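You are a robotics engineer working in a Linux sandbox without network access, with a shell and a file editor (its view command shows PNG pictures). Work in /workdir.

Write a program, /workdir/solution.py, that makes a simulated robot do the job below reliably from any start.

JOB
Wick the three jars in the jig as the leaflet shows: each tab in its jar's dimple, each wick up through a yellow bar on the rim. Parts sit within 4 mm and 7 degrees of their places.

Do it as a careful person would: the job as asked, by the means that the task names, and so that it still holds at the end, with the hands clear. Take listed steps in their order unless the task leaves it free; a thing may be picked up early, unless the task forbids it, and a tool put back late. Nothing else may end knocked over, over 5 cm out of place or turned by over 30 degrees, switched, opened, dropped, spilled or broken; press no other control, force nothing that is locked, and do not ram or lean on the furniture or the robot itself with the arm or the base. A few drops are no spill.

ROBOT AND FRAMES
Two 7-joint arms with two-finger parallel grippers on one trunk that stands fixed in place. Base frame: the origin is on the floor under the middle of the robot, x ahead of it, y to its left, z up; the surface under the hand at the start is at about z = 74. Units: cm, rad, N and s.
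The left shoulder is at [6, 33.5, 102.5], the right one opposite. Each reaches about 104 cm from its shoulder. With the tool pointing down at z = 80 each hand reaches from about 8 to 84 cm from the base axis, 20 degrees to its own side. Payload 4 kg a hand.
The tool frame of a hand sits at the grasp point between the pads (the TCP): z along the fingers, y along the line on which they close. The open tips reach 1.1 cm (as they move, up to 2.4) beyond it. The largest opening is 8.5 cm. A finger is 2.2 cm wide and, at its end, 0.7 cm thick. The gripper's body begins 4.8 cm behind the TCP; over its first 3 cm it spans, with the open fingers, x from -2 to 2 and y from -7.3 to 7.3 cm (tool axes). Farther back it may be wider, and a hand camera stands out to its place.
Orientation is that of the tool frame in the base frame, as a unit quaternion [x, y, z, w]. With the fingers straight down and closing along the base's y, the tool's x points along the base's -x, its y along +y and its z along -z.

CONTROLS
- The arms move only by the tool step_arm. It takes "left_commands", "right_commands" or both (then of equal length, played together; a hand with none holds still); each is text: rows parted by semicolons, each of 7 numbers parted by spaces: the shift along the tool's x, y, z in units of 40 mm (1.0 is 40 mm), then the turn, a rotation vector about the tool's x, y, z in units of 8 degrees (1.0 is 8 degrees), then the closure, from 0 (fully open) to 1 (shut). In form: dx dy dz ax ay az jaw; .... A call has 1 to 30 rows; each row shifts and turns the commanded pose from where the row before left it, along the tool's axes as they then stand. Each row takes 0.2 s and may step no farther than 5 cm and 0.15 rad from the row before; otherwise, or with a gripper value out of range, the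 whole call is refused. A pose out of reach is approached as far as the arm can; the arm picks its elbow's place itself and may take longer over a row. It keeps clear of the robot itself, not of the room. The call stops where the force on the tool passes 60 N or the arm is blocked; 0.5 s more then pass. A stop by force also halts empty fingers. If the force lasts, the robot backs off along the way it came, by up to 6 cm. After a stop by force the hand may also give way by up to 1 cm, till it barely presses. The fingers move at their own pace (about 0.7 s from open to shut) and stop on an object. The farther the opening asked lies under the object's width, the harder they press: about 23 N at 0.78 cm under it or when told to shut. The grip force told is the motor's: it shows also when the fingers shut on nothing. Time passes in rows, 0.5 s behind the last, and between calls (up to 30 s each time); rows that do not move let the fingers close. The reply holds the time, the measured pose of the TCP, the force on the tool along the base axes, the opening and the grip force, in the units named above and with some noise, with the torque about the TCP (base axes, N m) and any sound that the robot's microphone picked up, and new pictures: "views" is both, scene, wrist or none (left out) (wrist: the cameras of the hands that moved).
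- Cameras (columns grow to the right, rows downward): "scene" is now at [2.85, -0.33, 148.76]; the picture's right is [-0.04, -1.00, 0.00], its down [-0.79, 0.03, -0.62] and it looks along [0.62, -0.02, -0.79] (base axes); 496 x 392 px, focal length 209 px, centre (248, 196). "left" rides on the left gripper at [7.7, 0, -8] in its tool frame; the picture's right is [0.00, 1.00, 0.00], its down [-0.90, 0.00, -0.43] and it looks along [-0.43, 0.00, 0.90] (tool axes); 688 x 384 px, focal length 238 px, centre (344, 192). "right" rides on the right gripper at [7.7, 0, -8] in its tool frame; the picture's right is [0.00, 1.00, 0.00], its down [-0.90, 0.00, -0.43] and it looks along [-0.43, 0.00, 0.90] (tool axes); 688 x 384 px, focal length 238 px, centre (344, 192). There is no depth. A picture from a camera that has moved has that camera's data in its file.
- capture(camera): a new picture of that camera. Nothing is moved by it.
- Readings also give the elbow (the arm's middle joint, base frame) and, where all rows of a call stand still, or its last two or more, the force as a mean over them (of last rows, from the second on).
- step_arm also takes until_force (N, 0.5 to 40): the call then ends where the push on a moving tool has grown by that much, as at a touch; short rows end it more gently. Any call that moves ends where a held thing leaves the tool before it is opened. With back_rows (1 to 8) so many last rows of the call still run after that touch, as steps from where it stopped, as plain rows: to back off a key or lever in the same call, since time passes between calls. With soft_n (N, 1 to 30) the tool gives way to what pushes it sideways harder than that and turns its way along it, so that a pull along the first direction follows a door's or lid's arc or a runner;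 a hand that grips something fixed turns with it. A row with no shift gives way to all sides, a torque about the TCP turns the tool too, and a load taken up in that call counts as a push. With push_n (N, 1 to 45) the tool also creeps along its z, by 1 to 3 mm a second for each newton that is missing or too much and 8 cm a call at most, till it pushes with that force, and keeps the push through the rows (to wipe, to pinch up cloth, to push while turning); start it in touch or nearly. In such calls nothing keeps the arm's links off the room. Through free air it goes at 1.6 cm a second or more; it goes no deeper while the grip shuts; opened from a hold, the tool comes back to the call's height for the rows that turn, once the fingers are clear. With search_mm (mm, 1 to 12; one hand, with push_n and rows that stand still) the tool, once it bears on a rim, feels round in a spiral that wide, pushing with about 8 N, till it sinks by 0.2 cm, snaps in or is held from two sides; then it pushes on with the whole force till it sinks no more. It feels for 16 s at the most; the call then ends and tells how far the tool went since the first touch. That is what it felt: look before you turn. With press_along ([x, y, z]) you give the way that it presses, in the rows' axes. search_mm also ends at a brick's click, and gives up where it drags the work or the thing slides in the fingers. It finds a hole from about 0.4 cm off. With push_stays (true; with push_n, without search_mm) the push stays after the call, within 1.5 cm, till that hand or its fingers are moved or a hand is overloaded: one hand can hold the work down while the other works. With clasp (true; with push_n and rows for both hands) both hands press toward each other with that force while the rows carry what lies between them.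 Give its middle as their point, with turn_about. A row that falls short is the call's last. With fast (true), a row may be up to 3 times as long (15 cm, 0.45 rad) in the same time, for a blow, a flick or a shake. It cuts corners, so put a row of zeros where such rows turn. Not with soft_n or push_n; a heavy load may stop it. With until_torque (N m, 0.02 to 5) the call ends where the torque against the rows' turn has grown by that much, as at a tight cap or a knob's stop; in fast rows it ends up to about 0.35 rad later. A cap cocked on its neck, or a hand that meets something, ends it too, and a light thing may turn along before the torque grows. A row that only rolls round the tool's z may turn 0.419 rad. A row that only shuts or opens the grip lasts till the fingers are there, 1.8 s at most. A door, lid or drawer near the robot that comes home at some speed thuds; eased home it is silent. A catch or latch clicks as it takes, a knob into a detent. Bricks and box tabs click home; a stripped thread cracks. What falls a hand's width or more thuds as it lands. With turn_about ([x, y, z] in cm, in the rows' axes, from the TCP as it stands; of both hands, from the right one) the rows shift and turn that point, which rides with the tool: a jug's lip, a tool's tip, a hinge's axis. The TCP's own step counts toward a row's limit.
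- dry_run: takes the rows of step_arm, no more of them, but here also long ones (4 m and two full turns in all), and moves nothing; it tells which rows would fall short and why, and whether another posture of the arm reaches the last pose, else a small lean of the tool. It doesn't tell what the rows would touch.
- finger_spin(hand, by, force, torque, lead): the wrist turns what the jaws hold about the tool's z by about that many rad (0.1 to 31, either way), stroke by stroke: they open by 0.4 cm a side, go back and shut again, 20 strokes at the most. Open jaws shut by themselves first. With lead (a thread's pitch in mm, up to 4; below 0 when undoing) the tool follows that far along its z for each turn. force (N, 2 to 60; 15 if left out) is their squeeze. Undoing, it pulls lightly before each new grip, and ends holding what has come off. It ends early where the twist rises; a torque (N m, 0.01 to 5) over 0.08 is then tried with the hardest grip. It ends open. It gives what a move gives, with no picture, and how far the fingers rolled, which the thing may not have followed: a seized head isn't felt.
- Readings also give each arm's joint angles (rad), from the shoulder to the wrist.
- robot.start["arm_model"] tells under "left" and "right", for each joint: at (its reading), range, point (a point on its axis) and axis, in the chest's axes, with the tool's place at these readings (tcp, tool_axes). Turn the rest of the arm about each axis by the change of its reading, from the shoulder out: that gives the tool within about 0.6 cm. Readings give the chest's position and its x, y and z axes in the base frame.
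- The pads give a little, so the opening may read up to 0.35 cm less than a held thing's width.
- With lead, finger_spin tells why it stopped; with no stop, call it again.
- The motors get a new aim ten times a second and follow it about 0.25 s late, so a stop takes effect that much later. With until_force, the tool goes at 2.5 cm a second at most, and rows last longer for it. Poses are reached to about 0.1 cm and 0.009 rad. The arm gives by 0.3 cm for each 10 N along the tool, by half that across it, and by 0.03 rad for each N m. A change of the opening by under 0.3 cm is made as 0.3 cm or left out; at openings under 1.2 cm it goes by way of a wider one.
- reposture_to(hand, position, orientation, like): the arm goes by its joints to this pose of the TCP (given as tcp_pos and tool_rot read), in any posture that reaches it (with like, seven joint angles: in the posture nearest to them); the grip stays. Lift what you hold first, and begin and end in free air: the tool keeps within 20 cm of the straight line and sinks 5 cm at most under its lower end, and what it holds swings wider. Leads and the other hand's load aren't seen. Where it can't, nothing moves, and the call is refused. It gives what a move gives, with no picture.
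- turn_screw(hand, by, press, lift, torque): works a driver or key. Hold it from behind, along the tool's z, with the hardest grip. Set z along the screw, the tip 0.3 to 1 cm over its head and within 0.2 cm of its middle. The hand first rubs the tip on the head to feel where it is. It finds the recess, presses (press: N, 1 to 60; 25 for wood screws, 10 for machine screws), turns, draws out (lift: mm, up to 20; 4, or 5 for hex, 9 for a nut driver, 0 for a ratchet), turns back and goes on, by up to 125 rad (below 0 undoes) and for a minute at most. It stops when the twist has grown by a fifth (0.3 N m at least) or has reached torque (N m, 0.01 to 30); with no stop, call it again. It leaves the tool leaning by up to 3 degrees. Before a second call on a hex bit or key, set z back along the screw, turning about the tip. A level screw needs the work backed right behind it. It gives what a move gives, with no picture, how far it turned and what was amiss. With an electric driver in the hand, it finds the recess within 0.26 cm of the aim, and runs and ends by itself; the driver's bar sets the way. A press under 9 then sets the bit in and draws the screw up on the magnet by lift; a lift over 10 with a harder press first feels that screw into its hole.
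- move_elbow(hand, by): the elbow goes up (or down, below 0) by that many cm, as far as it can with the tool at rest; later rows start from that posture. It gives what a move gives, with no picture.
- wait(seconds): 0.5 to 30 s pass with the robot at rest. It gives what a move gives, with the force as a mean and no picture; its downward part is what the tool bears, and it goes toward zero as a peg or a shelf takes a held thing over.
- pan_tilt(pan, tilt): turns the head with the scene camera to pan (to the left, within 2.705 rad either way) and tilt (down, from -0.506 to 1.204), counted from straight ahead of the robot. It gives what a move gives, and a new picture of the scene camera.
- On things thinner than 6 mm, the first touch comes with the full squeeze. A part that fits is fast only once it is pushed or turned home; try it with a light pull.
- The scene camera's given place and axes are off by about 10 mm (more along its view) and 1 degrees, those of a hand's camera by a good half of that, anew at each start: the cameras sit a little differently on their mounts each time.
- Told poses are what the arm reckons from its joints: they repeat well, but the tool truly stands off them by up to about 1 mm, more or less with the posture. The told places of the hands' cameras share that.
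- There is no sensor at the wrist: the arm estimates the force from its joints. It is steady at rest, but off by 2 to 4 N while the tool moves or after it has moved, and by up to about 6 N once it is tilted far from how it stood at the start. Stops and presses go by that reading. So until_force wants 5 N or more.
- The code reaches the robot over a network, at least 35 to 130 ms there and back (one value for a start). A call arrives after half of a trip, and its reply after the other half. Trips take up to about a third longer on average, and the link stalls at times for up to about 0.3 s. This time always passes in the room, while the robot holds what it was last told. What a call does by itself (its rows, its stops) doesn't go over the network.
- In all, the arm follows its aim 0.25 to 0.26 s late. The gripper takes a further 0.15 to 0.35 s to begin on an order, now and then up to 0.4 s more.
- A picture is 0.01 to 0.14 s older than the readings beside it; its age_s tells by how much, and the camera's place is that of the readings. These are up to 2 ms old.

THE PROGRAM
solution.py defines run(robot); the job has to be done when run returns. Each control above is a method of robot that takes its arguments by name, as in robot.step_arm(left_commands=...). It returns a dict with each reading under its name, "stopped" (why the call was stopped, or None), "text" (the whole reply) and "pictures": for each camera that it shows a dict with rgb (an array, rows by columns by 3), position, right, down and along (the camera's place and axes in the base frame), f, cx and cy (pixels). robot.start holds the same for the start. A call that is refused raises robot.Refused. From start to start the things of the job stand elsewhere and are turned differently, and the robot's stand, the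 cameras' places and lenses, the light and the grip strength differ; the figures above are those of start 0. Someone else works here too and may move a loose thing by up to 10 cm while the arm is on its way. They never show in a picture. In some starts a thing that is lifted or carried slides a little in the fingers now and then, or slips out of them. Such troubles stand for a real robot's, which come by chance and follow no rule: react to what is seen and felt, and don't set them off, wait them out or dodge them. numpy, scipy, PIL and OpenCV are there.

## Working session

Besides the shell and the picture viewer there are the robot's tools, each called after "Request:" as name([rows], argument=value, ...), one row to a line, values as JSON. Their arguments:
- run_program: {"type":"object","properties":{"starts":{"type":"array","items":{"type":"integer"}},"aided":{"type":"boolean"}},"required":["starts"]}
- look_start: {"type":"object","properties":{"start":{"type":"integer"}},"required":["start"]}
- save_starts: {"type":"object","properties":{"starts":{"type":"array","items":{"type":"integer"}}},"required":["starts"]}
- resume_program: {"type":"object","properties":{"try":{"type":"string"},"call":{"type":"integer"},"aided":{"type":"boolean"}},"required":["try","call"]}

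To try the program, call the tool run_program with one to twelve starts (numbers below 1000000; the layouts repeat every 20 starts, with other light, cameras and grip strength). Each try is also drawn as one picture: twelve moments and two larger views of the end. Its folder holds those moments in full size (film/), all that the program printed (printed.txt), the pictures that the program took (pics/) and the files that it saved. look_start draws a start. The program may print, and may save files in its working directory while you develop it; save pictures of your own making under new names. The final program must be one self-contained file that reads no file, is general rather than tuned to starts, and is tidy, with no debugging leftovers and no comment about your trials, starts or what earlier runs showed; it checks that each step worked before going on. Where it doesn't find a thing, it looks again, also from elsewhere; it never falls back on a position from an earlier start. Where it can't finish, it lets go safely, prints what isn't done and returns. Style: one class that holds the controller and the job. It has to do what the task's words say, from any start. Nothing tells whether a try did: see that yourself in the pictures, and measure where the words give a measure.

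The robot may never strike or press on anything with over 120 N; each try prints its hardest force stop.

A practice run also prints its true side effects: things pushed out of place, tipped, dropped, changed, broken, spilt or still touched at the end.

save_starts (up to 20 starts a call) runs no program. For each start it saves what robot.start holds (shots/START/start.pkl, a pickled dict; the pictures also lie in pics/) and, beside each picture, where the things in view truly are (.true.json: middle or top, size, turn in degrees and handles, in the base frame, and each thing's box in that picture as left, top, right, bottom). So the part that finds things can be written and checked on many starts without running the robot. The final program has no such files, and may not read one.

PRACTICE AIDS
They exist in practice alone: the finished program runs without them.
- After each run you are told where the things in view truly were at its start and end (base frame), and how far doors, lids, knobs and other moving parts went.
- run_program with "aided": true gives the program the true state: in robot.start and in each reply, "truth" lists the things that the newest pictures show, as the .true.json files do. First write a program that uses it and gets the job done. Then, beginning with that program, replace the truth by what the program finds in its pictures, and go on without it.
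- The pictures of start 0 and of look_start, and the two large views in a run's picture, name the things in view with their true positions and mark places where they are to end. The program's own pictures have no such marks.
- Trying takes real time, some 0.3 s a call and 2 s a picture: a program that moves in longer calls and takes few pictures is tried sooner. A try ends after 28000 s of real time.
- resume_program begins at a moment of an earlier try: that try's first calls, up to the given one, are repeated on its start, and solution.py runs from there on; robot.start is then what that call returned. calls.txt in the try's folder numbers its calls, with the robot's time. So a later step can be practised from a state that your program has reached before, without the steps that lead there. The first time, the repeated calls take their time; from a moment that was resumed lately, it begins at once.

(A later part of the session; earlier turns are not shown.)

```bash
cd /workdir && cat build.sh && wc -l src/*.py && cat src/a_head.py && cat src/c_motion.py
```

```text
#!/bin/sh
# ./build.sh [extra dev files]
cat src/a_head.py src/b1_views.py src/b2_find.py src/b3_scan.py src/c_motion.py src/d_look.py src/e_job.py "$@" > solution.py && python -m pyflakes solution.py 2>/dev/null | head; python -c "import ast;ast.parse(open('solution.py').read())"; wc -l solution.py
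  137 src/a_head.py
  183 src/b1_views.py
  209 src/b2_find.py
  198 src/b3_scan.py
  229 src/c_motion.py
  284 src/d_look.py
  366 src/e_job.py
   28 src/z_drop.py
   70 src/z_log.py
 1704 total
"""Wick three candle jars: jars into the jig, wicks into the jars, bars over the wicks.

Lengths are in cm, angles in rad, places in the base frame unless a name says otherwise.
"""
import itertools
from types import SimpleNamespace as Record

import cv2
import numpy as np
from scipy import ndimage
from scipy.spatial.transform import Rotation

# The parts.
TRAY_HALF, TRAY_FLOOR, TRAY_LIP = np.array([12.5, 11.0]), 0.4, 1.3
JIG_HALF, JIG_HEIGHT = np.array([13.5, 4.75]), 2.6
POCKET_PITCH, POCKET_FLOOR, POCKET_MOUTH = 8.5, 1.2, 3.0
JAR_RADIUS, JAR_HEIGHT, JAR_LABEL, DIMPLE_FLOOR = 2.8, 5.8, (1.67, 3.67), 0.6
WICK_LENGTH, WICK_WIDTH, TAB_RADIUS = 8.6, 0.3, 1.0
BAR_HALF, BAR_HEIGHT, BAR_FEET = np.array([3.7, 0.8]), 1.5, 0.5
BAR_END = np.array([(BAR_HALF[0], y, z) for y in np.linspace(-0.35, 0.35, 5) for z in np.linspace(0.6, 1.4, 5)])
LEAFLET_HALF, LEAFLET_HEIGHT, LEAFLET_SLOPE = 26.0, 27.0, 0.35
# Each body as half sizes of a rectangle, a radius around that, and a height.
BODIES = {"tray": (TRAY_HALF, 0.0, TRAY_LIP), "jig": (JIG_HALF, 0.0, JIG_HEIGHT),
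          "jar": (np.zeros(2), JAR_RADIUS, JAR_HEIGHT), "wick": (np.zeros(2), 0.6, WICK_LENGTH),
          "bar": (BAR_HALF, 0.0, BAR_HEIGHT)}
KINDS = ("jar", "wick", "bar")

# The robot.
HANDS = ("left", "right")
HAND_FOR = {"jar": "left", "wick": "right", "bar": "right"}
SIDE = {"left": 1, "right": -1}
FULL_GAP = 8.5
CAMERA = np.array([7.7, 0.0, -8.0])
TRAVEL_HEIGHT = 17.5
TRIES = 12
# Views of a point for the left hand, mirrored for the right: heading and lean of the tool in
# degrees, and the camera's offset from the point.
OVERVIEW = [(0, 25, (0, 0, 38))]
VANTAGES = [(0, 25, (0, 0, 32)), (70, 25, (7, -3, 28)), (110, 0, (-2, 8, 28)), (0, 42, (-7, 0, 28)),
            (-70, 10, (0, -9, 28))]
INSPECTION = [(0, 25, (-4, 11, 29)), (0, 30, (-11, 0, 29)), (0, 25, (-4, -11, 29))]
UP = np.array([0.0, 0.0, 1.0])
DEG = np.pi / 180


def unit(v):
    return v / np.linalg.norm(v, axis=-1, keepdims=True)


def turn(rotvec):
    return Rotation.from_rotvec(rotvec).as_matrix()


def rotvec(matrix):
    return Rotation.from_matrix(matrix).as_rotvec()


def level(angle):
    """The horizontal unit vector at this bearing."""
    return np.stack([np.cos(angle), np.sin(angle), np.zeros_like(angle)], -1)


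def spin(yaw):
    return turn(np.multiply.outer(yaw, UP))


def bearing(v):
    return np.arctan2(v[..., 1], v[..., 0])


def tilt(axes):
    return np.arccos(np.clip(axes[2, 2], -1, 1))


def wrap(angle, period=2 * np.pi):
    return (angle + period / 2) % period - period / 2


def tool_axes(heading, lean):
    """Fingers down, leaning toward `heading`, with the camera on that side of the hand."""
    x = np.cos(lean) * level(heading) + np.sin(lean) * UP
    z = np.sin(lean) * level(heading) - np.cos(lean) * UP
    return np.stack([x, np.cross(z, x), z], -1)


def tip_reach(gap):
    """How far the finger tips stand beyond the TCP; they swing on links of 5.7 cm."""
    return np.sqrt(5.7 ** 2 - (gap / 2 - 0.5) ** 2) - 3.3


def hand_hull(gap):
    """Points on the outside of fingers, body and camera, in the tool frame."""
    tip, half = tip_reach(gap), gap / 2
    knuckle = 4.6 + 0.32 * gap
    slabs = [(tip, 1.1, half, half + 0.7), (tip - 0.5, 1.1, half, half + 0.7),
             (tip - 1.1, 1.1, half, half + 1.35), (tip - 2.2, 1.1, half, half + 1.4),
             (tip - 3.7, 1.4, half, half + 2.0), (-4.8, 2.0, 0.0, knuckle - 0.8),
             (-6.3, 2.0, 0.0, knuckle), (-7.8, 3.8, 0.0, knuckle), (-10.5, 3.8, 0.0, 4.0),
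             (-14.0, 4.6, 0.0, 4.6), (-20.0, 5.5, 0.0, 5.5), (-27.0, 6.0, 0.0, 6.0)]
    points = [(x, side * y, z) for z, wide, inner, outer in slabs for side in (-1, 1)
              for x in np.linspace(-wide, wide, 5)
              for y in np.linspace(inner, outer, 2 + int(outer - inner))]
    points += [(x, y, z) for x, z in ((5.5, -8.0), (7.7, -7.5), (9.8, -7.5), (10.5, -10.5))
               for y in np.linspace(-6.5, 6.5, 11)]
    return np.array(points)


def beside(thing, points):
    """Signed distance of points from a thing's outline, seen along its own z."""
    half, radius, _ = BODIES[thing.kind]
    out = np.abs((points - thing.at) @ thing.axes[:, :2]) - half
    return np.linalg.norm(np.maximum(out, 0), axis=-1) + np.minimum(out.max(-1), 0) - radius


def distance_to(thing, points):
    """Roughly how far points are from a thing; below zero inside it."""
    x, y, z = np.moveaxis((points - thing.at) @ thing.axes, -1, 0)
    if thing.kind == "leaflet":
        return np.max([LEAFLET_SLOPE * z - x, np.abs(y) - LEAFLET_HALF, z - LEAFLET_HEIGHT], 0)
    out = beside(thing, points)
    if thing.kind == "tray":
        out = np.abs(out + 0.35) - 0.35
    return np.maximum(out, np.maximum(-z, z - BODIES[thing.kind][2]))


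def middle(thing):
    return thing.at + thing.axes[:, 2] * BODIES[thing.kind][2] / 2


def half_height(kind, axes):
    half, radius, height = BODIES[kind]
    return np.abs(axes[2]) @ [*half, height / 2] + radius * np.sin(tilt(axes))


def heights(thing):
    """The heights of a thing's lowest and highest point."""
    return middle(thing)[2] + half_height(thing.kind, thing.axes) * np.array([-1, 1])

class WickingJob:
    """Drives the two arms and does the job."""

    def __init__(self, robot):
        self.robot = robot
        self.reading = robot.start
        self.aim = {hand: self.pose(hand) for hand in HANDS}
        self.gap = {hand: FULL_GAP for hand in HANDS}
        self.mount = {hand: np.zeros(6) for hand in HANDS}
        self.wood = {hand: np.zeros(3) for hand in HANDS}
        self.parked = set()
        self.load = None
        self.dice = np.random.default_rng(0)
        self.table = 74.0
        self.wall = -47.0
        self.things = []
        self.jig = None
        self.stations = [Record(slot=slot, parts={}, threaded=False, tries=dict.fromkeys(KINDS, 0))
                         for slot in (1, 0, -1)]

    # ------------------------------------------------------------------ kinematics

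    def pose(self, hand):
        return (np.array(self.reading[hand + "_tcp_pos"], float),
                Rotation.from_quat(self.reading[hand + "_tool_rot"]).as_matrix())

    def joints(self, hand):
        return np.array(self.reading[hand + "_joint angles"], float)

    def forward(self, hand, q):
        """TCP, tool axes, joint points and joint axes for a batch of postures."""
        model = self.robot.start["arm_model"][hand]
        axes = np.tile(np.array(self.robot.start["chest axes"], float).T, (len(q), 1, 1))
        shift = np.tile(np.array(self.robot.start["chest position"], float), (len(q), 1))
        points, directions = [], []
        for i in range(7):
            point, axis = np.array(model["point"][i]), unit(np.array(model["axis"][i]))
            points.append(axes @ point + shift)
            directions.append(axes @ axis)
            axes = axes @ turn(np.outer(q[:, i] - model["at"][i], axis))
            shift = points[-1] - axes @ point
        return (axes @ np.array(model["tcp"]) + shift, axes @ np.array(model["tool_axes"]).T,
                np.stack(points, 1), np.stack(directions, 1))

    def ik_step(self, hand, q, place, axes):
        """The least joint motion toward these poses, as the arm makes it, and what was missing."""
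        tcp, now, points, directions = self.forward(hand, q)
        jacobian = np.concatenate([np.cross(directions, tcp[:, None] - points) / 100, directions], 2)
        miss = np.concatenate([(place - tcp) / 100, rotvec(axes @ now.transpose(0, 2, 1))], 1)
        square = jacobian.transpose(0, 2, 1) @ jacobian + 1e-5 * np.eye(6)
        step = (jacobian @ np.linalg.solve(square, miss[..., None]))[..., 0]
        step /= np.maximum(1, np.abs(step).max(1, keepdims=True) / 0.4)
        return q + step, np.linalg.norm(miss * [100, 100, 100, 20, 20, 20], axis=1)

    def ease(self, hand, q):
        """Room left to joint limits, wall and other arm: 1 is plenty, 0 is none."""
        limits = np.array(self.robot.start["arm_model"][hand]["range"])
        tcp, axes, points, _ = self.forward(hand, q)
        room = np.minimum(q - limits[:, 0], limits[:, 1] - q).min(1)
        links = np.concatenate([points[:, 2:], (tcp - 6 * axes[:, :, 2])[:, None],
                                (tcp + axes @ [6.0, 0.0, -9.0])[:, None]], 1)
        other = HANDS[hand == "left"]
        far_tcp, _, far, _ = self.forward(other, self.joints(other)[None])
        far = np.concatenate([far[0, 2:], (far[0, 6:] + far_tcp) / 2, far_tcp])
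        apart = np.linalg.norm(links[:, :, None] - far, axis=-1).min((1, 2))
        return np.min([(room - 0.05) / 0.35, (q[:, 3] - 0.3) / 0.5, (apart - 17) / 6,
                       (links[..., 1].min(1) - 8 - self.wall) / 5,
                       (points[:, 3, 2] - self.table - 25) / 10,
                       (points[:, 4:, 2].min(1) - self.table - 11) / 4, np.ones(len(q))], 0)

    def follow(self, hand, q, place, axes, steps):
        """Predict straight moves: the end postures, the least ease on the way, the joint travel."""
        start, start_axes, _, _ = self.forward(hand, q)
        swing = rotvec(axes @ start_axes.transpose(0, 2, 1))
        least, travel = np.ones(len(q)), np.zeros(len(q))
        for share in [*np.linspace(0, 1, steps + 1)[1:], 1.0, 1.0]:
            after, miss = self.ik_step(hand, q, start + share * (place - start),
                                       turn(share * swing) @ start_axes)
            travel += np.linalg.norm(after - q, axis=1)
            q = after
            least = np.minimum(least, self.ease(hand, q))
        return q, np.where(miss < 0.2, least, -1 - miss), travel

    def postures(self, hand, place, axes):
        """Postures with the elbow swung to either side for each pose: (pose index, q, ease)."""
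        model = self.robot.start["arm_model"][hand]
        sense = np.sign(model["axis"][0][2])
        swings = np.array([-0.7, -0.35, 0.0, 0.35, 0.7])
        index, swing = np.repeat(np.arange(len(place)), len(swings)), np.tile(swings, len(place))
        place, axes = place[index], axes[index]
        reach = place - 31 * axes[:, :, 2] - model["point"][1]
        bearing = np.arctan2(reach[:, 1], reach[:, 0])
        roll = wrap(np.arctan2(axes[:, 0, 1], -axes[:, 1, 1]) - bearing)
        q = np.tile([0.0, 0.65, 0.0, 1.55, 0.0, 0.7, 0.0], (len(index), 1))
        q[:, 0], q[:, 2], q[:, 6] = sense * bearing + swing, 1.8 * swing, sense * roll
        for _ in range(16):
            q, miss = self.ik_step(hand, q, place, axes)
        q = wrap(q)
        return index, q, np.where(miss < 0.05, self.ease(hand, q), -1 - miss)

    def floor(self, points):
        """The height of the table, or of a tray's floor, under these points."""
        inside = [beside(tray, points) < 0 for tray in self.known("tray")]
        return self.table + TRAY_FLOOR * np.any([np.zeros(points.shape[:-1]), *inside], 0)

    def clearance(self, place, axes, gap, ignore=()):
        """The least distance of the hand, at each of these poses, from the room and the known things."""
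        shape = hand_hull(gap)
        hull = place[:, None] + shape @ axes.transpose(0, 2, 1)
        above = (hull[..., 2] - self.floor(hull)) * np.where(shape[:, 2] > -2, 4.0, 0.5)
        least = np.minimum(above, hull[..., 1] - self.wall - 1).min(1)
        for thing in self.things:
            if not any(thing is other for other in ignore):
                least = np.minimum(least, distance_to(thing, hull).min(1))
        return least

    def choose(self, hand, plans):
        """The best of these plans, with the posture to begin it in; None if the arm can follow none.

        A plan has a list of poses, joined by straight moves, and a cost of its own.
        """
        plans, best = sorted(plans, key=lambda plan: plan.cost), None
        for first in range(0, len(plans), 150):
            if best and best.total < plans[first].cost + 2.5:
                break
            for plan in self.rehearse(hand, plans[first:first + 150]):
                if best is None or plan.total < best.total:
                    best = plan
        return best

    def rehearse(self, hand, plans):
        """The plans that the arm can follow, once for each posture, with their whole cost."""
        legs = [(np.array([plan.poses[i][0] for plan in plans]),
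                 np.array([plan.poses[i][1] for plan in plans])) for i in range(len(plans[0].poses))]
        index, first, least = self.postures(hand, *legs[0])
        q, travel = first, 0.3 * np.linalg.norm(first - self.joints(hand), axis=1)
        for before, (place, axes) in zip(legs, legs[1:]):
            index, first, least, q, travel = (a[least > 0] for a in (index, first, least, q, travel))
            if not len(index):
                return []
            length = np.linalg.norm(place - before[0], axis=1).max()
            swing = np.linalg.norm(rotvec(axes @ before[1].transpose(0, 2, 1)), axis=1).max()
            q, ease, moved = self.follow(hand, q, place[index], axes[index],
                                         int(max(length / 4, swing / 0.2)) + 1)
            least, travel = np.minimum(least, ease), travel + moved
        return [Record(**vars(plans[index[i]]), posture=first[i],
                       total=plans[index[i]].cost + 6 * (1 - least[i]) ** 2 + 0.4 * travel[i])
                for i in np.flatnonzero(least > 0)]

    # ------------------------------------------------------------------ motion

    def send(self, hand, rows, **options):
        """Play rows of (shift, turn) in the tool's axes, with the opening last asked for."""
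        jaw = float(np.clip(1 - self.gap[hand] / FULL_GAP, 0, 1))
        text = "; ".join(" ".join(f"{v:.5f}" for v in (*shift / 4, *swing / (8 * DEG), jaw))
                         for shift, swing in rows)
        self.reading = self.robot.step_arm(**{hand + "_commands": text}, **options)
        return self.reading["stopped"]

    def move(self, hand, place, axes=None, step=4.0, **options):
        """Go straight to a pose; tells why the move was stopped, if it was."""
        start, start_axes = self.aim[hand]
        place, axes = np.array(place, float), start_axes if axes is None else axes
        swing = rotvec(start_axes.T @ axes)
        if np.linalg.norm([*(place - start), *(10 * swing)]) < 0.01:
            return None
        count = int(max(np.linalg.norm(place - start) / step, np.linalg.norm(swing) / 0.14)) + 1
        rows = [((start_axes @ turn(swing * k / count)).T @ (place - start) / count, swing / count)
                for k in range(count)]
        stopped = None
        while rows and not stopped:
            stopped, rows = self.send(hand, rows[:30], **options), rows[30:]
        reached, reached_axes = self.pose(hand)
        if not stopped and (np.linalg.norm(reached - place) > 0.6
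                            or np.linalg.norm(rotvec(reached_axes.T @ axes)) > 2.5 * DEG):
            stopped = "the arm fell short"
        self.aim[hand] = (reached, reached_axes) if stopped else (place, axes)
        return stopped

    def set_gap(self, hand, gap):
        """Open or shut the fingers; gives the opening that they then have."""
        self.gap[hand] = gap
        self.send(hand, [(np.zeros(3), np.zeros(3))])
        return self.reading[hand + "_finger_gap"]

    def rise(self, hand):
        """Go straight up until the fingers are above everything on the table."""
        place = self.aim[hand][0]
        if place[2] < self.table + TRAVEL_HEIGHT - 0.5:
            self.move(hand, [*place[:2], self.table + TRAVEL_HEIGHT], step=3.0)

    def home(self, hand, out=0.0):
        axes = tool_axes(0.0, 5 * DEG)
        plans = [Record(poses=[(np.array([42 - less / 2, SIDE[hand] * (28 + out - less), self.table + 27]),
                                axes)], cost=less) for less in (0, 4, 8, 12)]
        return self.choose(hand, plans)

    def swing_is_clear(self, hand, posture):
        """Whether the arm can go by its joints to a posture without coming near anything."""
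        q = np.linspace(self.joints(hand), posture, 12)
        place, axes, _, _ = self.forward(hand, q)
        ease = self.ease(hand, q)
        return ease.min() >= min(ease[0], 0) - 0.1 and self.clearance(place, axes, FULL_GAP)[1:].min() > 1

    def travel(self, hand, plan):
        """Bring the empty hand to a plan's first pose, if need be by way of a pose high and near."""
        self.rise(hand)
        self.parked.discard(hand)
        for stop in ([] if self.swing_is_clear(hand, plan.posture) else [self.home(hand)]) + [plan]:
            if stop is None:
                continue
            place, axes = stop.poses[0]
            try:
                self.reading = self.robot.reposture_to(
                    hand=hand, position=[float(v) for v in place], like=[float(v) for v in stop.posture],
                    orientation=[float(v) for v in Rotation.from_matrix(axes).as_quat()])
            except self.robot.Refused:
                return False
            arrived = not self.reading["stopped"] and np.linalg.norm(self.pose(hand)[0] - place) < 0.6
            self.aim[hand] = (place, axes) if arrived else self.pose(hand)
            if not arrived:
                return False
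        return True

    def park(self, hand):
        plan = self.home(hand, 18.0 if hand == "left" else 4.0)
        if hand not in self.parked and plan and self.travel(hand, plan):
            self.parked.add(hand)
```

```bash
cd /workdir && cat src/e_job.py
```

```text
    # ------------------------------------------------------------------ planning a carry

    def grips(self, part, frame, leans):
        """Ways to take a part from above; the leans are those of the tool once `frame` stands upright."""
        standing = tilt(part.axes) < 45 * DEG
        for heading, lean in itertools.product(np.arange(0, 360, 90 if part.kind == "bar" else 30) * DEG, leans):
            axes = frame @ tool_axes(heading, lean)
            slant = np.arctan2(axes[2, 0], -axes[2, 2])
            if axes[2, 2] > -0.4 or abs(axes[2, 1]) > 0.5:
                continue
            if part.kind != "bar" and abs(axes[:, 1] @ part.axes[:, 2]) > 0.1:
                continue
            grip = Record(axes=axes, heading=heading, cost=2 * abs(lean - 25 * DEG) + abs(axes[2, 1]))
            if part.kind == "jar":
                yield Record(**vars(grip), width=2 * JAR_RADIUS, gap=7.6,
                             place=part.at + part.axes[:, 2] * (4.8 if standing else 3.2))
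            elif part.kind == "wick" and standing:
                grip.cost += 1.0 * (lean > 30 * DEG)
                ahead = 1.1 * np.cos(lean) + 2.4 * np.sin(lean) - 0.85
                yield Record(**vars(grip), width=WICK_WIDTH, gap=3.0,
                             place=part.at + frame @ ((WICK_LENGTH + 0.2) * UP - ahead * level(heading)))
            else:
                yield from self.low_grips(part, grip, slant)

    def low_grips(self, part, grip, slant):
        """Grips on a flat-lying part, with the lowest corner of the pads just above its support.

        A fallen bar may be taken by the very tips, which then stay off the table when it is turned over.
        """
        by_ends = part.kind == "bar" and abs(grip.axes[:, 1] @ part.axes[:, 0]) > 0.7
        if part.kind == "wick":
            spot, width, lifts = part.at + 3.6 * part.axes[:, 2], WICK_WIDTH, (0.15,)
        else:
            spot, width, lifts = middle(part), 2 * BAR_HALF[int(not by_ends)], (0.25, 0.6, 1.0)
        backs = (0.0, 0.35, 0.7) if by_ends and tilt(part.axes) > 45 * DEG else (0.0,)
        tip, sin, cos = tip_reach(width), np.sin(abs(slant)), np.cos(slant)
        ahead = tip * sin - 1.1 * cos + np.clip(0.75 / np.tan(2 * abs(slant) + 1e-6), -1.0, 1.0)
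        way = np.sign(slant) * unit(np.cross(UP, grip.axes[:, 1]))
        support = max(self.floor(spot), spot[2] - 0.8)
        for lift, back in itertools.product(lifts, backs):
            place = np.array([*spot[:2], support + lift + 1.1 * sin + tip * cos]) - (ahead + back) * way
            across, _, along = ((part.at + BAR_END @ part.axes.T - place) @ grip.axes).T
            if back and np.mean((np.abs(across) < 1.1) & (along < tip)) < 0.3:
                continue
            cost = grip.cost + 5 * (lift - lifts[0]) + back + 0.5 * (not by_ends)
            yield Record(**{**vars(grip), "cost": cost}, place=place, width=width,
                         gap=min(FULL_GAP, max(width + 1.6, 3.0)))

    def carry_heights(self, part, foot):
        """How low a part's foot can pass at first, for what share of the straight way, and how high after."""
        way = np.linspace(middle(part), foot, 41) * [1, 1, 0]
        reach = {"jar": 5.2, "wick": 3.0, "bar": 8.0}[part.kind]
        tops = [heights(thing)[1] * (distance_to(thing, way + middle(thing)[2] * UP) < reach)
                for thing in self.things if thing is not part and thing.kind != "leaflet"]
        need = np.maximum.accumulate(np.max(tops, 0).clip(max(self.table + TRAY_LIP, heights(part)[0]))) + 1
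        step = np.argmax(np.arange(41) * (need[-1] - need))
        return need[step], step / 40, need[-1]

    def plan_carry(self, hand, part, goals, frame, leans):
        """The best way to carry a part to one of the goals: (foot, yaw of `frame` there, cost)."""
        feet, yaws, costs = (np.array(column) for column in zip(*goals))
        swings = spin(yaws) @ frame.T
        costs[np.linalg.norm(rotvec(swings), axis=1) > 160 * DEG] = np.inf
        middles = feet + UP * half_height(part.kind, frame.T @ part.axes)
        profiles = [self.carry_heights(part, foot) for foot in feet]
        extra = 4.0 * (tilt(frame) > 40 * DEG)
        under = [wick for wick in self.known("wick") if np.linalg.norm((wick.at - feet[0])[:2]) < 1]
        plans = []
        for grip in self.grips(part, frame, leans):
            room = min(self.clearance(grip.place[None], grip.axes[None], gap, [part])[0]
                       for gap in (grip.gap, grip.width))
            places, ends = middles + swings @ (grip.place - middle(part)), swings @ grip.axes
            lowest = places[0, 2] + tip_reach(grip.width) * ends[0, 2, 2] - 1.1 * abs(ends[0, 2, 0])
            fall = max(0.0, self.table + 0.1 - lowest)
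            if room < 0.15 or fall > (0.35 if tilt(frame.T @ part.axes) < 45 * DEG else 0.7):
                continue
            places = places + fall * UP
            rooms = self.clearance(places, ends, min(FULL_GAP, grip.width + 1.2), [part, *under])
            totals = (costs + grip.cost + 2 * max(0, 1 - room) + 2 * np.maximum(0, 0.8 - rooms) + 4 * fall
                      + self.dice.uniform(0, min(part.misses, 3)))
            if part.kind != "bar":
                totals += 0.8 * np.abs(np.sin(grip.heading + yaws - bearing(self.jig.axes[:, 0])))
            hover = np.array([*grip.place[:2], max(self.table + TRAVEL_HEIGHT, grip.place[2] + 8)])
            start = grip.place + UP * (extra - heights(part)[0])
            for i in np.flatnonzero(np.isfinite(totals) & (rooms > 0.3)):
                (low, share, high), end = profiles[i], places[i] + UP * (extra - feet[i, 2])
                between, halfway = start + share * (end - start), turn(share * rotvec(swings[i])) @ grip.axes
                poses = [(hover, grip.axes), (grip.place, grip.axes), (start + low * UP, grip.axes),
                         (between + low * UP, halfway), (between + high * UP, halfway),
                         (end + high * UP, ends[i]), (places[i], ends[i])]
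                plans.append(Record(poses=poses, cost=totals[i], grip=grip, foot=feet[i]))
        return self.choose(hand, plans)

    def plan_seating(self, hand, part, station):
        if tilt(part.axes) > 10 * DEG:
            return None
        yaws = bearing(self.jig.axes[:, 0]) + np.arange(90, 450, 180 if part.kind == "bar" else 30) * DEG
        goals = [(self.seat(part.kind, station), yaw, 0.0) for yaw in yaws]
        return self.plan_carry(hand, part, goals, part.axes, np.array([15, 25, 35]) * DEG)

    def free_spots(self, hand, part):
        """Places on the bare table in front of the trays, the nearest to a part first."""
        spots = grid((45, 16 * SIDE[hand]), (8, 20), 4.0, self.table).reshape(-1, 3)
        room = np.min([spots[:, 1] - self.wall - 8, *(distance_to(thing, spots + UP) for thing in self.things
                                                      if thing is not part)], 0)
        chosen = []
        for spot in sorted(spots[room > 6], key=lambda spot: np.linalg.norm(spot - part.at)):
            if all(np.linalg.norm(spot - other) > 9 for other in chosen):
                chosen.append(spot)
        return chosen[:5]

    def plan_righting(self, hand, part):
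        """A way to stand a part on the bare table, a bar turned as it will be needed.

        A bar on its back is turned on to its side first.
        """
        frames = [part.axes]
        if part.kind == "bar" and tilt(part.axes) > 125 * DEG:
            frames = [part.axes @ turn([sense * np.pi / 2, 0, 0]) for sense in (-1, 1)]
        across = bearing(self.jig.axes[:, 1])
        goals = [(spot, across + off, 0.03 * np.linalg.norm(spot - part.at) + 3 * abs(np.sin(off)) * (part.kind == "bar"))
                 for spot in self.free_spots(hand, part) for off in np.arange(0, 360, 30) * DEG]
        plans = [self.plan_carry(hand, part, goals, frame, np.arange(-55, 80, 10) * DEG)
                 for frame in frames if goals]
        return min(filter(None, plans), key=lambda plan: plan.total, default=None)

    def plan_shifting(self, hand, part):
        """A way to lay a fallen part down elsewhere, so that it can be righted from there."""
        if tilt(part.axes) < 45 * DEG:
            return None
        frame = spin(bearing(part.axes[:, 2 if abs(part.axes[2, 2]) < 0.7 else 1]))
        (at, axes), spots = (part.at, part.axes), self.free_spots(hand, part)
        for off, spot in itertools.product((135, -45, 90, -90), spots):
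            yaw = -SIDE[hand] * off * DEG
            plan = self.plan_carry(hand, part, [(spot, yaw, 0.0)], frame, np.arange(-25, 40, 10) * DEG)
            part.axes = spin(yaw) @ frame.T @ axes
            part.at = spot + UP * half_height(part.kind, axes) - part.axes[:, 2] * BODIES[part.kind][2] / 2
            helps = plan and self.plan_righting(hand, part)
            part.at, part.axes = at, axes
            if helps:
                return plan
        return None

    # ------------------------------------------------------------------ handling

    def fetch(self, hand, part, plan):
        """Come down on a part, following it by eye, and grip it.

        Tells whether it is held; None if it is seen to lie otherwise than was planned for.
        """
        grip, (at, axes) = plan.grip, (part.at, part.axes)
        if not self.travel(hand, plan):
            return False
        near = max(heights(part)[1] + 3.5 - grip.place[2], 3.0)
        for rise, options in ((near, {}), (0.0, {"step": 1.5, "until_force": 8}), (0.0, {"step": 0.5})):
            view = self.look(hand)
            spots = part.at + line((0, 0, 0), BODIES[part.kind][2] * UP, 6)[0] @ part.axes.T
            if in_sight(view, spots).mean() > 0.8 and not self.refit(part, [view]) and part.misses < 2:
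                return False
            swing = part.axes @ axes.T
            if np.linalg.norm(part.at - at) > 0.8 or np.linalg.norm(rotvec(swing)) > 8 * DEG:
                return None
            if self.gap[hand] != grip.gap:
                self.set_gap(hand, grip.gap)
            if self.move(hand, part.at + swing @ (grip.place - at) + rise * UP, swing @ grip.axes, **options):
                return False
        self.set_gap(hand, max(0.0, grip.width - 0.8))
        self.load = Record(hand=hand, part=part, width=grip.width, slid=0.0)
        return self.holds()

    def holds(self):
        gap = self.reading[self.load.hand + "_finger_gap"]
        return abs(gap - self.load.width) < min(0.35, self.load.width / 2)

    def haul(self, place, axes=None, **options):
        """Move the hand with its load; tells whether it still has it and nothing was in the way."""
        hand, part = self.load.hand, self.load.part
        before, before_axes = self.aim[hand]
        stopped = self.move(hand, place, axes, **{"step": 3.0, **options})
        swing = self.aim[hand][1] @ before_axes.T
        part.at, part.axes = self.aim[hand][0] + swing @ (part.at - before), swing @ part.axes
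        return self.holds() and (not stopped or "until_force" in options)

    def bring(self, foot, **options):
        """Move the load's foot to a place, a bar squarely across the jig."""
        part, (place, axes) = self.load.part, self.aim[self.load.hand]
        off = wrap(bearing(self.jig.axes[:, 1]) - bearing(part.axes[:, 0]), np.pi)
        swing = spin(off if part.kind == "bar" else 0.0)
        return self.haul(foot + swing @ (place - part.at), swing @ axes, **options)

    def watch_load(self):
        """Look how far the load has slid between the pads; gives the view."""
        load, part = self.load, self.load.part
        view, seen = self.look(load.hand), Record(**vars(part))
        contours = tab_contours() if part.kind == "wick" else None
        if contours and in_sight(view, part.at + contours[0][0][0]).mean() < 0.4:
            return view
        if self.refit(seen, [view], contours):
            way = unit(np.cross(UP, self.aim[load.hand][1][:, 1]))
            slide = (seen.at - part.at) @ way
            if abs(load.slid + slide) < 0.8 and np.linalg.norm(seen.at - part.at - slide * way) < 0.45:
                part.at, load.slid = part.at + slide * way, load.slid + slide
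        return view

    def take_aim(self, station):
        """Look at the load and at the station under it; tells whether both are as expected."""
        view = self.watch_load()
        found = self.refit_jig([view])
        if self.load.part.kind == "wick":
            found = self.refit(station.parts["jar"], [view], least=0.55) or found
        return found and self.holds()

    def touch_down(self, spot):
        """Lower the load on to a spot; tells how far above it the load comes to rest."""
        part = self.load.part
        rests = self.bring([*spot[:2], part.at[2]]) and self.bring(spot - UP, step=0.4, until_force=6)
        return part.at[2] - spot[2] if rests else np.inf

    def lower_into(self, station):
        """Lower the load until it rests in its seat; where it rests too high, feel round for the seat."""
        part = self.load.part
        entries, slack = {"jar": ((2.2,), 0.65), "wick": ((1.4,), 0.22), "bar": ((4.6, 1.3), 0.35)}[part.kind]
        for entry in entries:
            if not (self.take_aim(station)
                    and self.bring(self.seat(part.kind, station) + entry * UP, step=1.0, until_force=6)):
                return False
        if not self.take_aim(station):
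            return False
        seat = self.seat(part.kind, station)
        shifts = ((0, 0), (0, 1), (0, -1), (1, 0), (-1, 0))
        spots, highs = [seat + 0.25 * self.jig.axes[:, :2] @ shift for shift in shifts], []
        for spot in spots:
            highs.append(self.touch_down(spot))
            if highs[-1] < slack or highs[-1] < min(highs[0] - 0.25, slack + 0.3):
                return True
            if not (np.isfinite(highs[-1]) and self.bring(part.at + 0.8 * UP)):
                return False
        highs[0] -= 0.15
        return min(highs) < slack + 0.3 and np.isfinite(self.touch_down(spots[np.argmin(highs)]))

    def let_go(self):
        """Open the fingers and rise clear of what they held."""
        hand, self.load, width = self.load.hand, None, self.load.width
        self.set_gap(hand, min(FULL_GAP, width + 1.3))
        self.rise(hand)
        self.set_gap(hand, FULL_GAP)

    def lower_to_rest(self):
        """Lower the load until it touches something; tells how far above the table that is."""
        part = self.load.part
        if self.holds():
            self.haul(self.aim[self.load.hand][0] - UP * (heights(part)[0] - self.table + 0.6),
                      step=0.4, until_force=5)
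        return heights(part)[0] - self.table

    def put_down(self):
        """Set the load down at the nearest place that proves free, or else where it is."""
        hand, part = self.load.hand, self.load.part
        for spot in self.free_spots(hand, part):
            place, axes = self.aim[hand]
            down = place + spot - [*middle(part)[:2], heights(part)[0]]
            above = down + UP * (self.carry_heights(part, spot)[2] - self.table)
            if (self.holds() and self.follow(hand, self.joints(hand)[None], above, axes, 12)[1][0] > 0
                    and self.clearance((down + 0.6 * UP)[None], axes[None], self.load.width, [part])[0] > 0
                    and self.haul([*place[:2], max(place[2], above[2])]) and self.haul(above)
                    and self.lower_to_rest() < 0.9):
                break
        else:
            self.lower_to_rest()
        self.let_go()

    def carry(self, hand, part, plan, station=None):
        """Carry a part to a station or to the bare table; tells whether it is then seen seated."""
        held = self.fetch(hand, part, plan)
        arrived = held and self.haul(*plan.poses[2], step=0.6) and all(self.haul(*pose) for pose in plan.poses[3:5])
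        if arrived and station:
            self.watch_load()
        arrived = arrived and self.haul(*plan.poses[5])
        if arrived and station and self.lower_into(station):
            part.at = np.array([*part.at[:2], self.seat(part.kind, station)[2]])
            station.parts[part.kind], station.threaded = part, False
            self.let_go()
            views = self.glance(hand)
            self.refit_jig(views)
            if self.verify(hand, station, views):
                return True
        elif arrived and not station and self.lower_to_rest() < 0.9:
            self.let_go()
        elif self.load:
            self.put_down()
        part.misses += 1
        self.rise(hand)
        if held is not None or part.misses > 2:
            self.search(hand, part.kind, middle(part))
        return False

    # ------------------------------------------------------------------ the job

    def tackle(self, kind, station):
        """Take one step toward having a part of this kind at a station; tells whether it is now there."""
        seat, strays = self.seat(kind, station), self.strays(station)
        hand = HAND_FOR[strays[0].kind if strays else kind]
        self.park(HANDS[hand == "left"])
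        if not strays and not self.loose(kind):
            self.search(hand, kind, seat - [6, -16 * SIDE[hand], 0])
        parts = strays[:1] or sorted(self.loose(kind), key=lambda part: (
            part.misses, self.carry_heights(part, seat)[2], np.linalg.norm(part.at - seat)))
        for part in [] if strays else parts:
            plan = self.plan_seating(hand, part, station)
            if plan:
                return self.carry(hand, part, plan, station)
        for part in parts:
            plan = self.plan_righting(hand, part) or self.plan_shifting(hand, part)
            if plan:
                return self.carry(hand, part, plan)
        station.tries[kind] += TRIES // 2
        return False

    def next_step(self):
        """All jars, then all wicks, then all bars, each first to the pocket farthest from their side."""
        for done, kind in enumerate(KINDS):
            source = np.array([62.0, 35.0 * SIDE[HAND_FOR[kind]], self.table])
            for station in sorted(self.stations, key=lambda s: -np.linalg.norm(self.seat("jar", s) - source)):
                if len(station.parts) == done and station.tries[kind] < TRIES:
                    return kind, station
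        return None, None

    def work(self):
        for hand in ("right", "left"):
            self.park(HANDS[hand == "left"])
            if not self.survey(hand):
                print(f"The things on the {hand} were not found.")
                return
        checked_by = None
        while True:
            kind, station = self.next_step()
            hand = HAND_FOR.get(kind, "right")
            if checked_by != hand or kind is None:
                checked_by = hand if self.inspect(hand) else None
                if checked_by and kind is None:
                    return
            else:
                station.tries[kind] += 1
                if not self.tackle(kind, station):
                    checked_by = None

    def finish(self):
        """Let go safely, take the hands clear and tell what is left undone."""
        if self.load:
            self.put_down()
        for hand in HANDS:
            self.park(hand)
        for station, name in zip(self.stations, ("far", "middle", "near")):
            for kind in KINDS[len(station.parts):]:
                print(f"Not done: the {kind} at the {name} pocket.")


def run(robot):
    job = WickingJob(robot)
    try:
        job.work()
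    except robot.Refused as refusal:
        print("The robot refused a call:", refusal)
    finally:
        job.finish()
```

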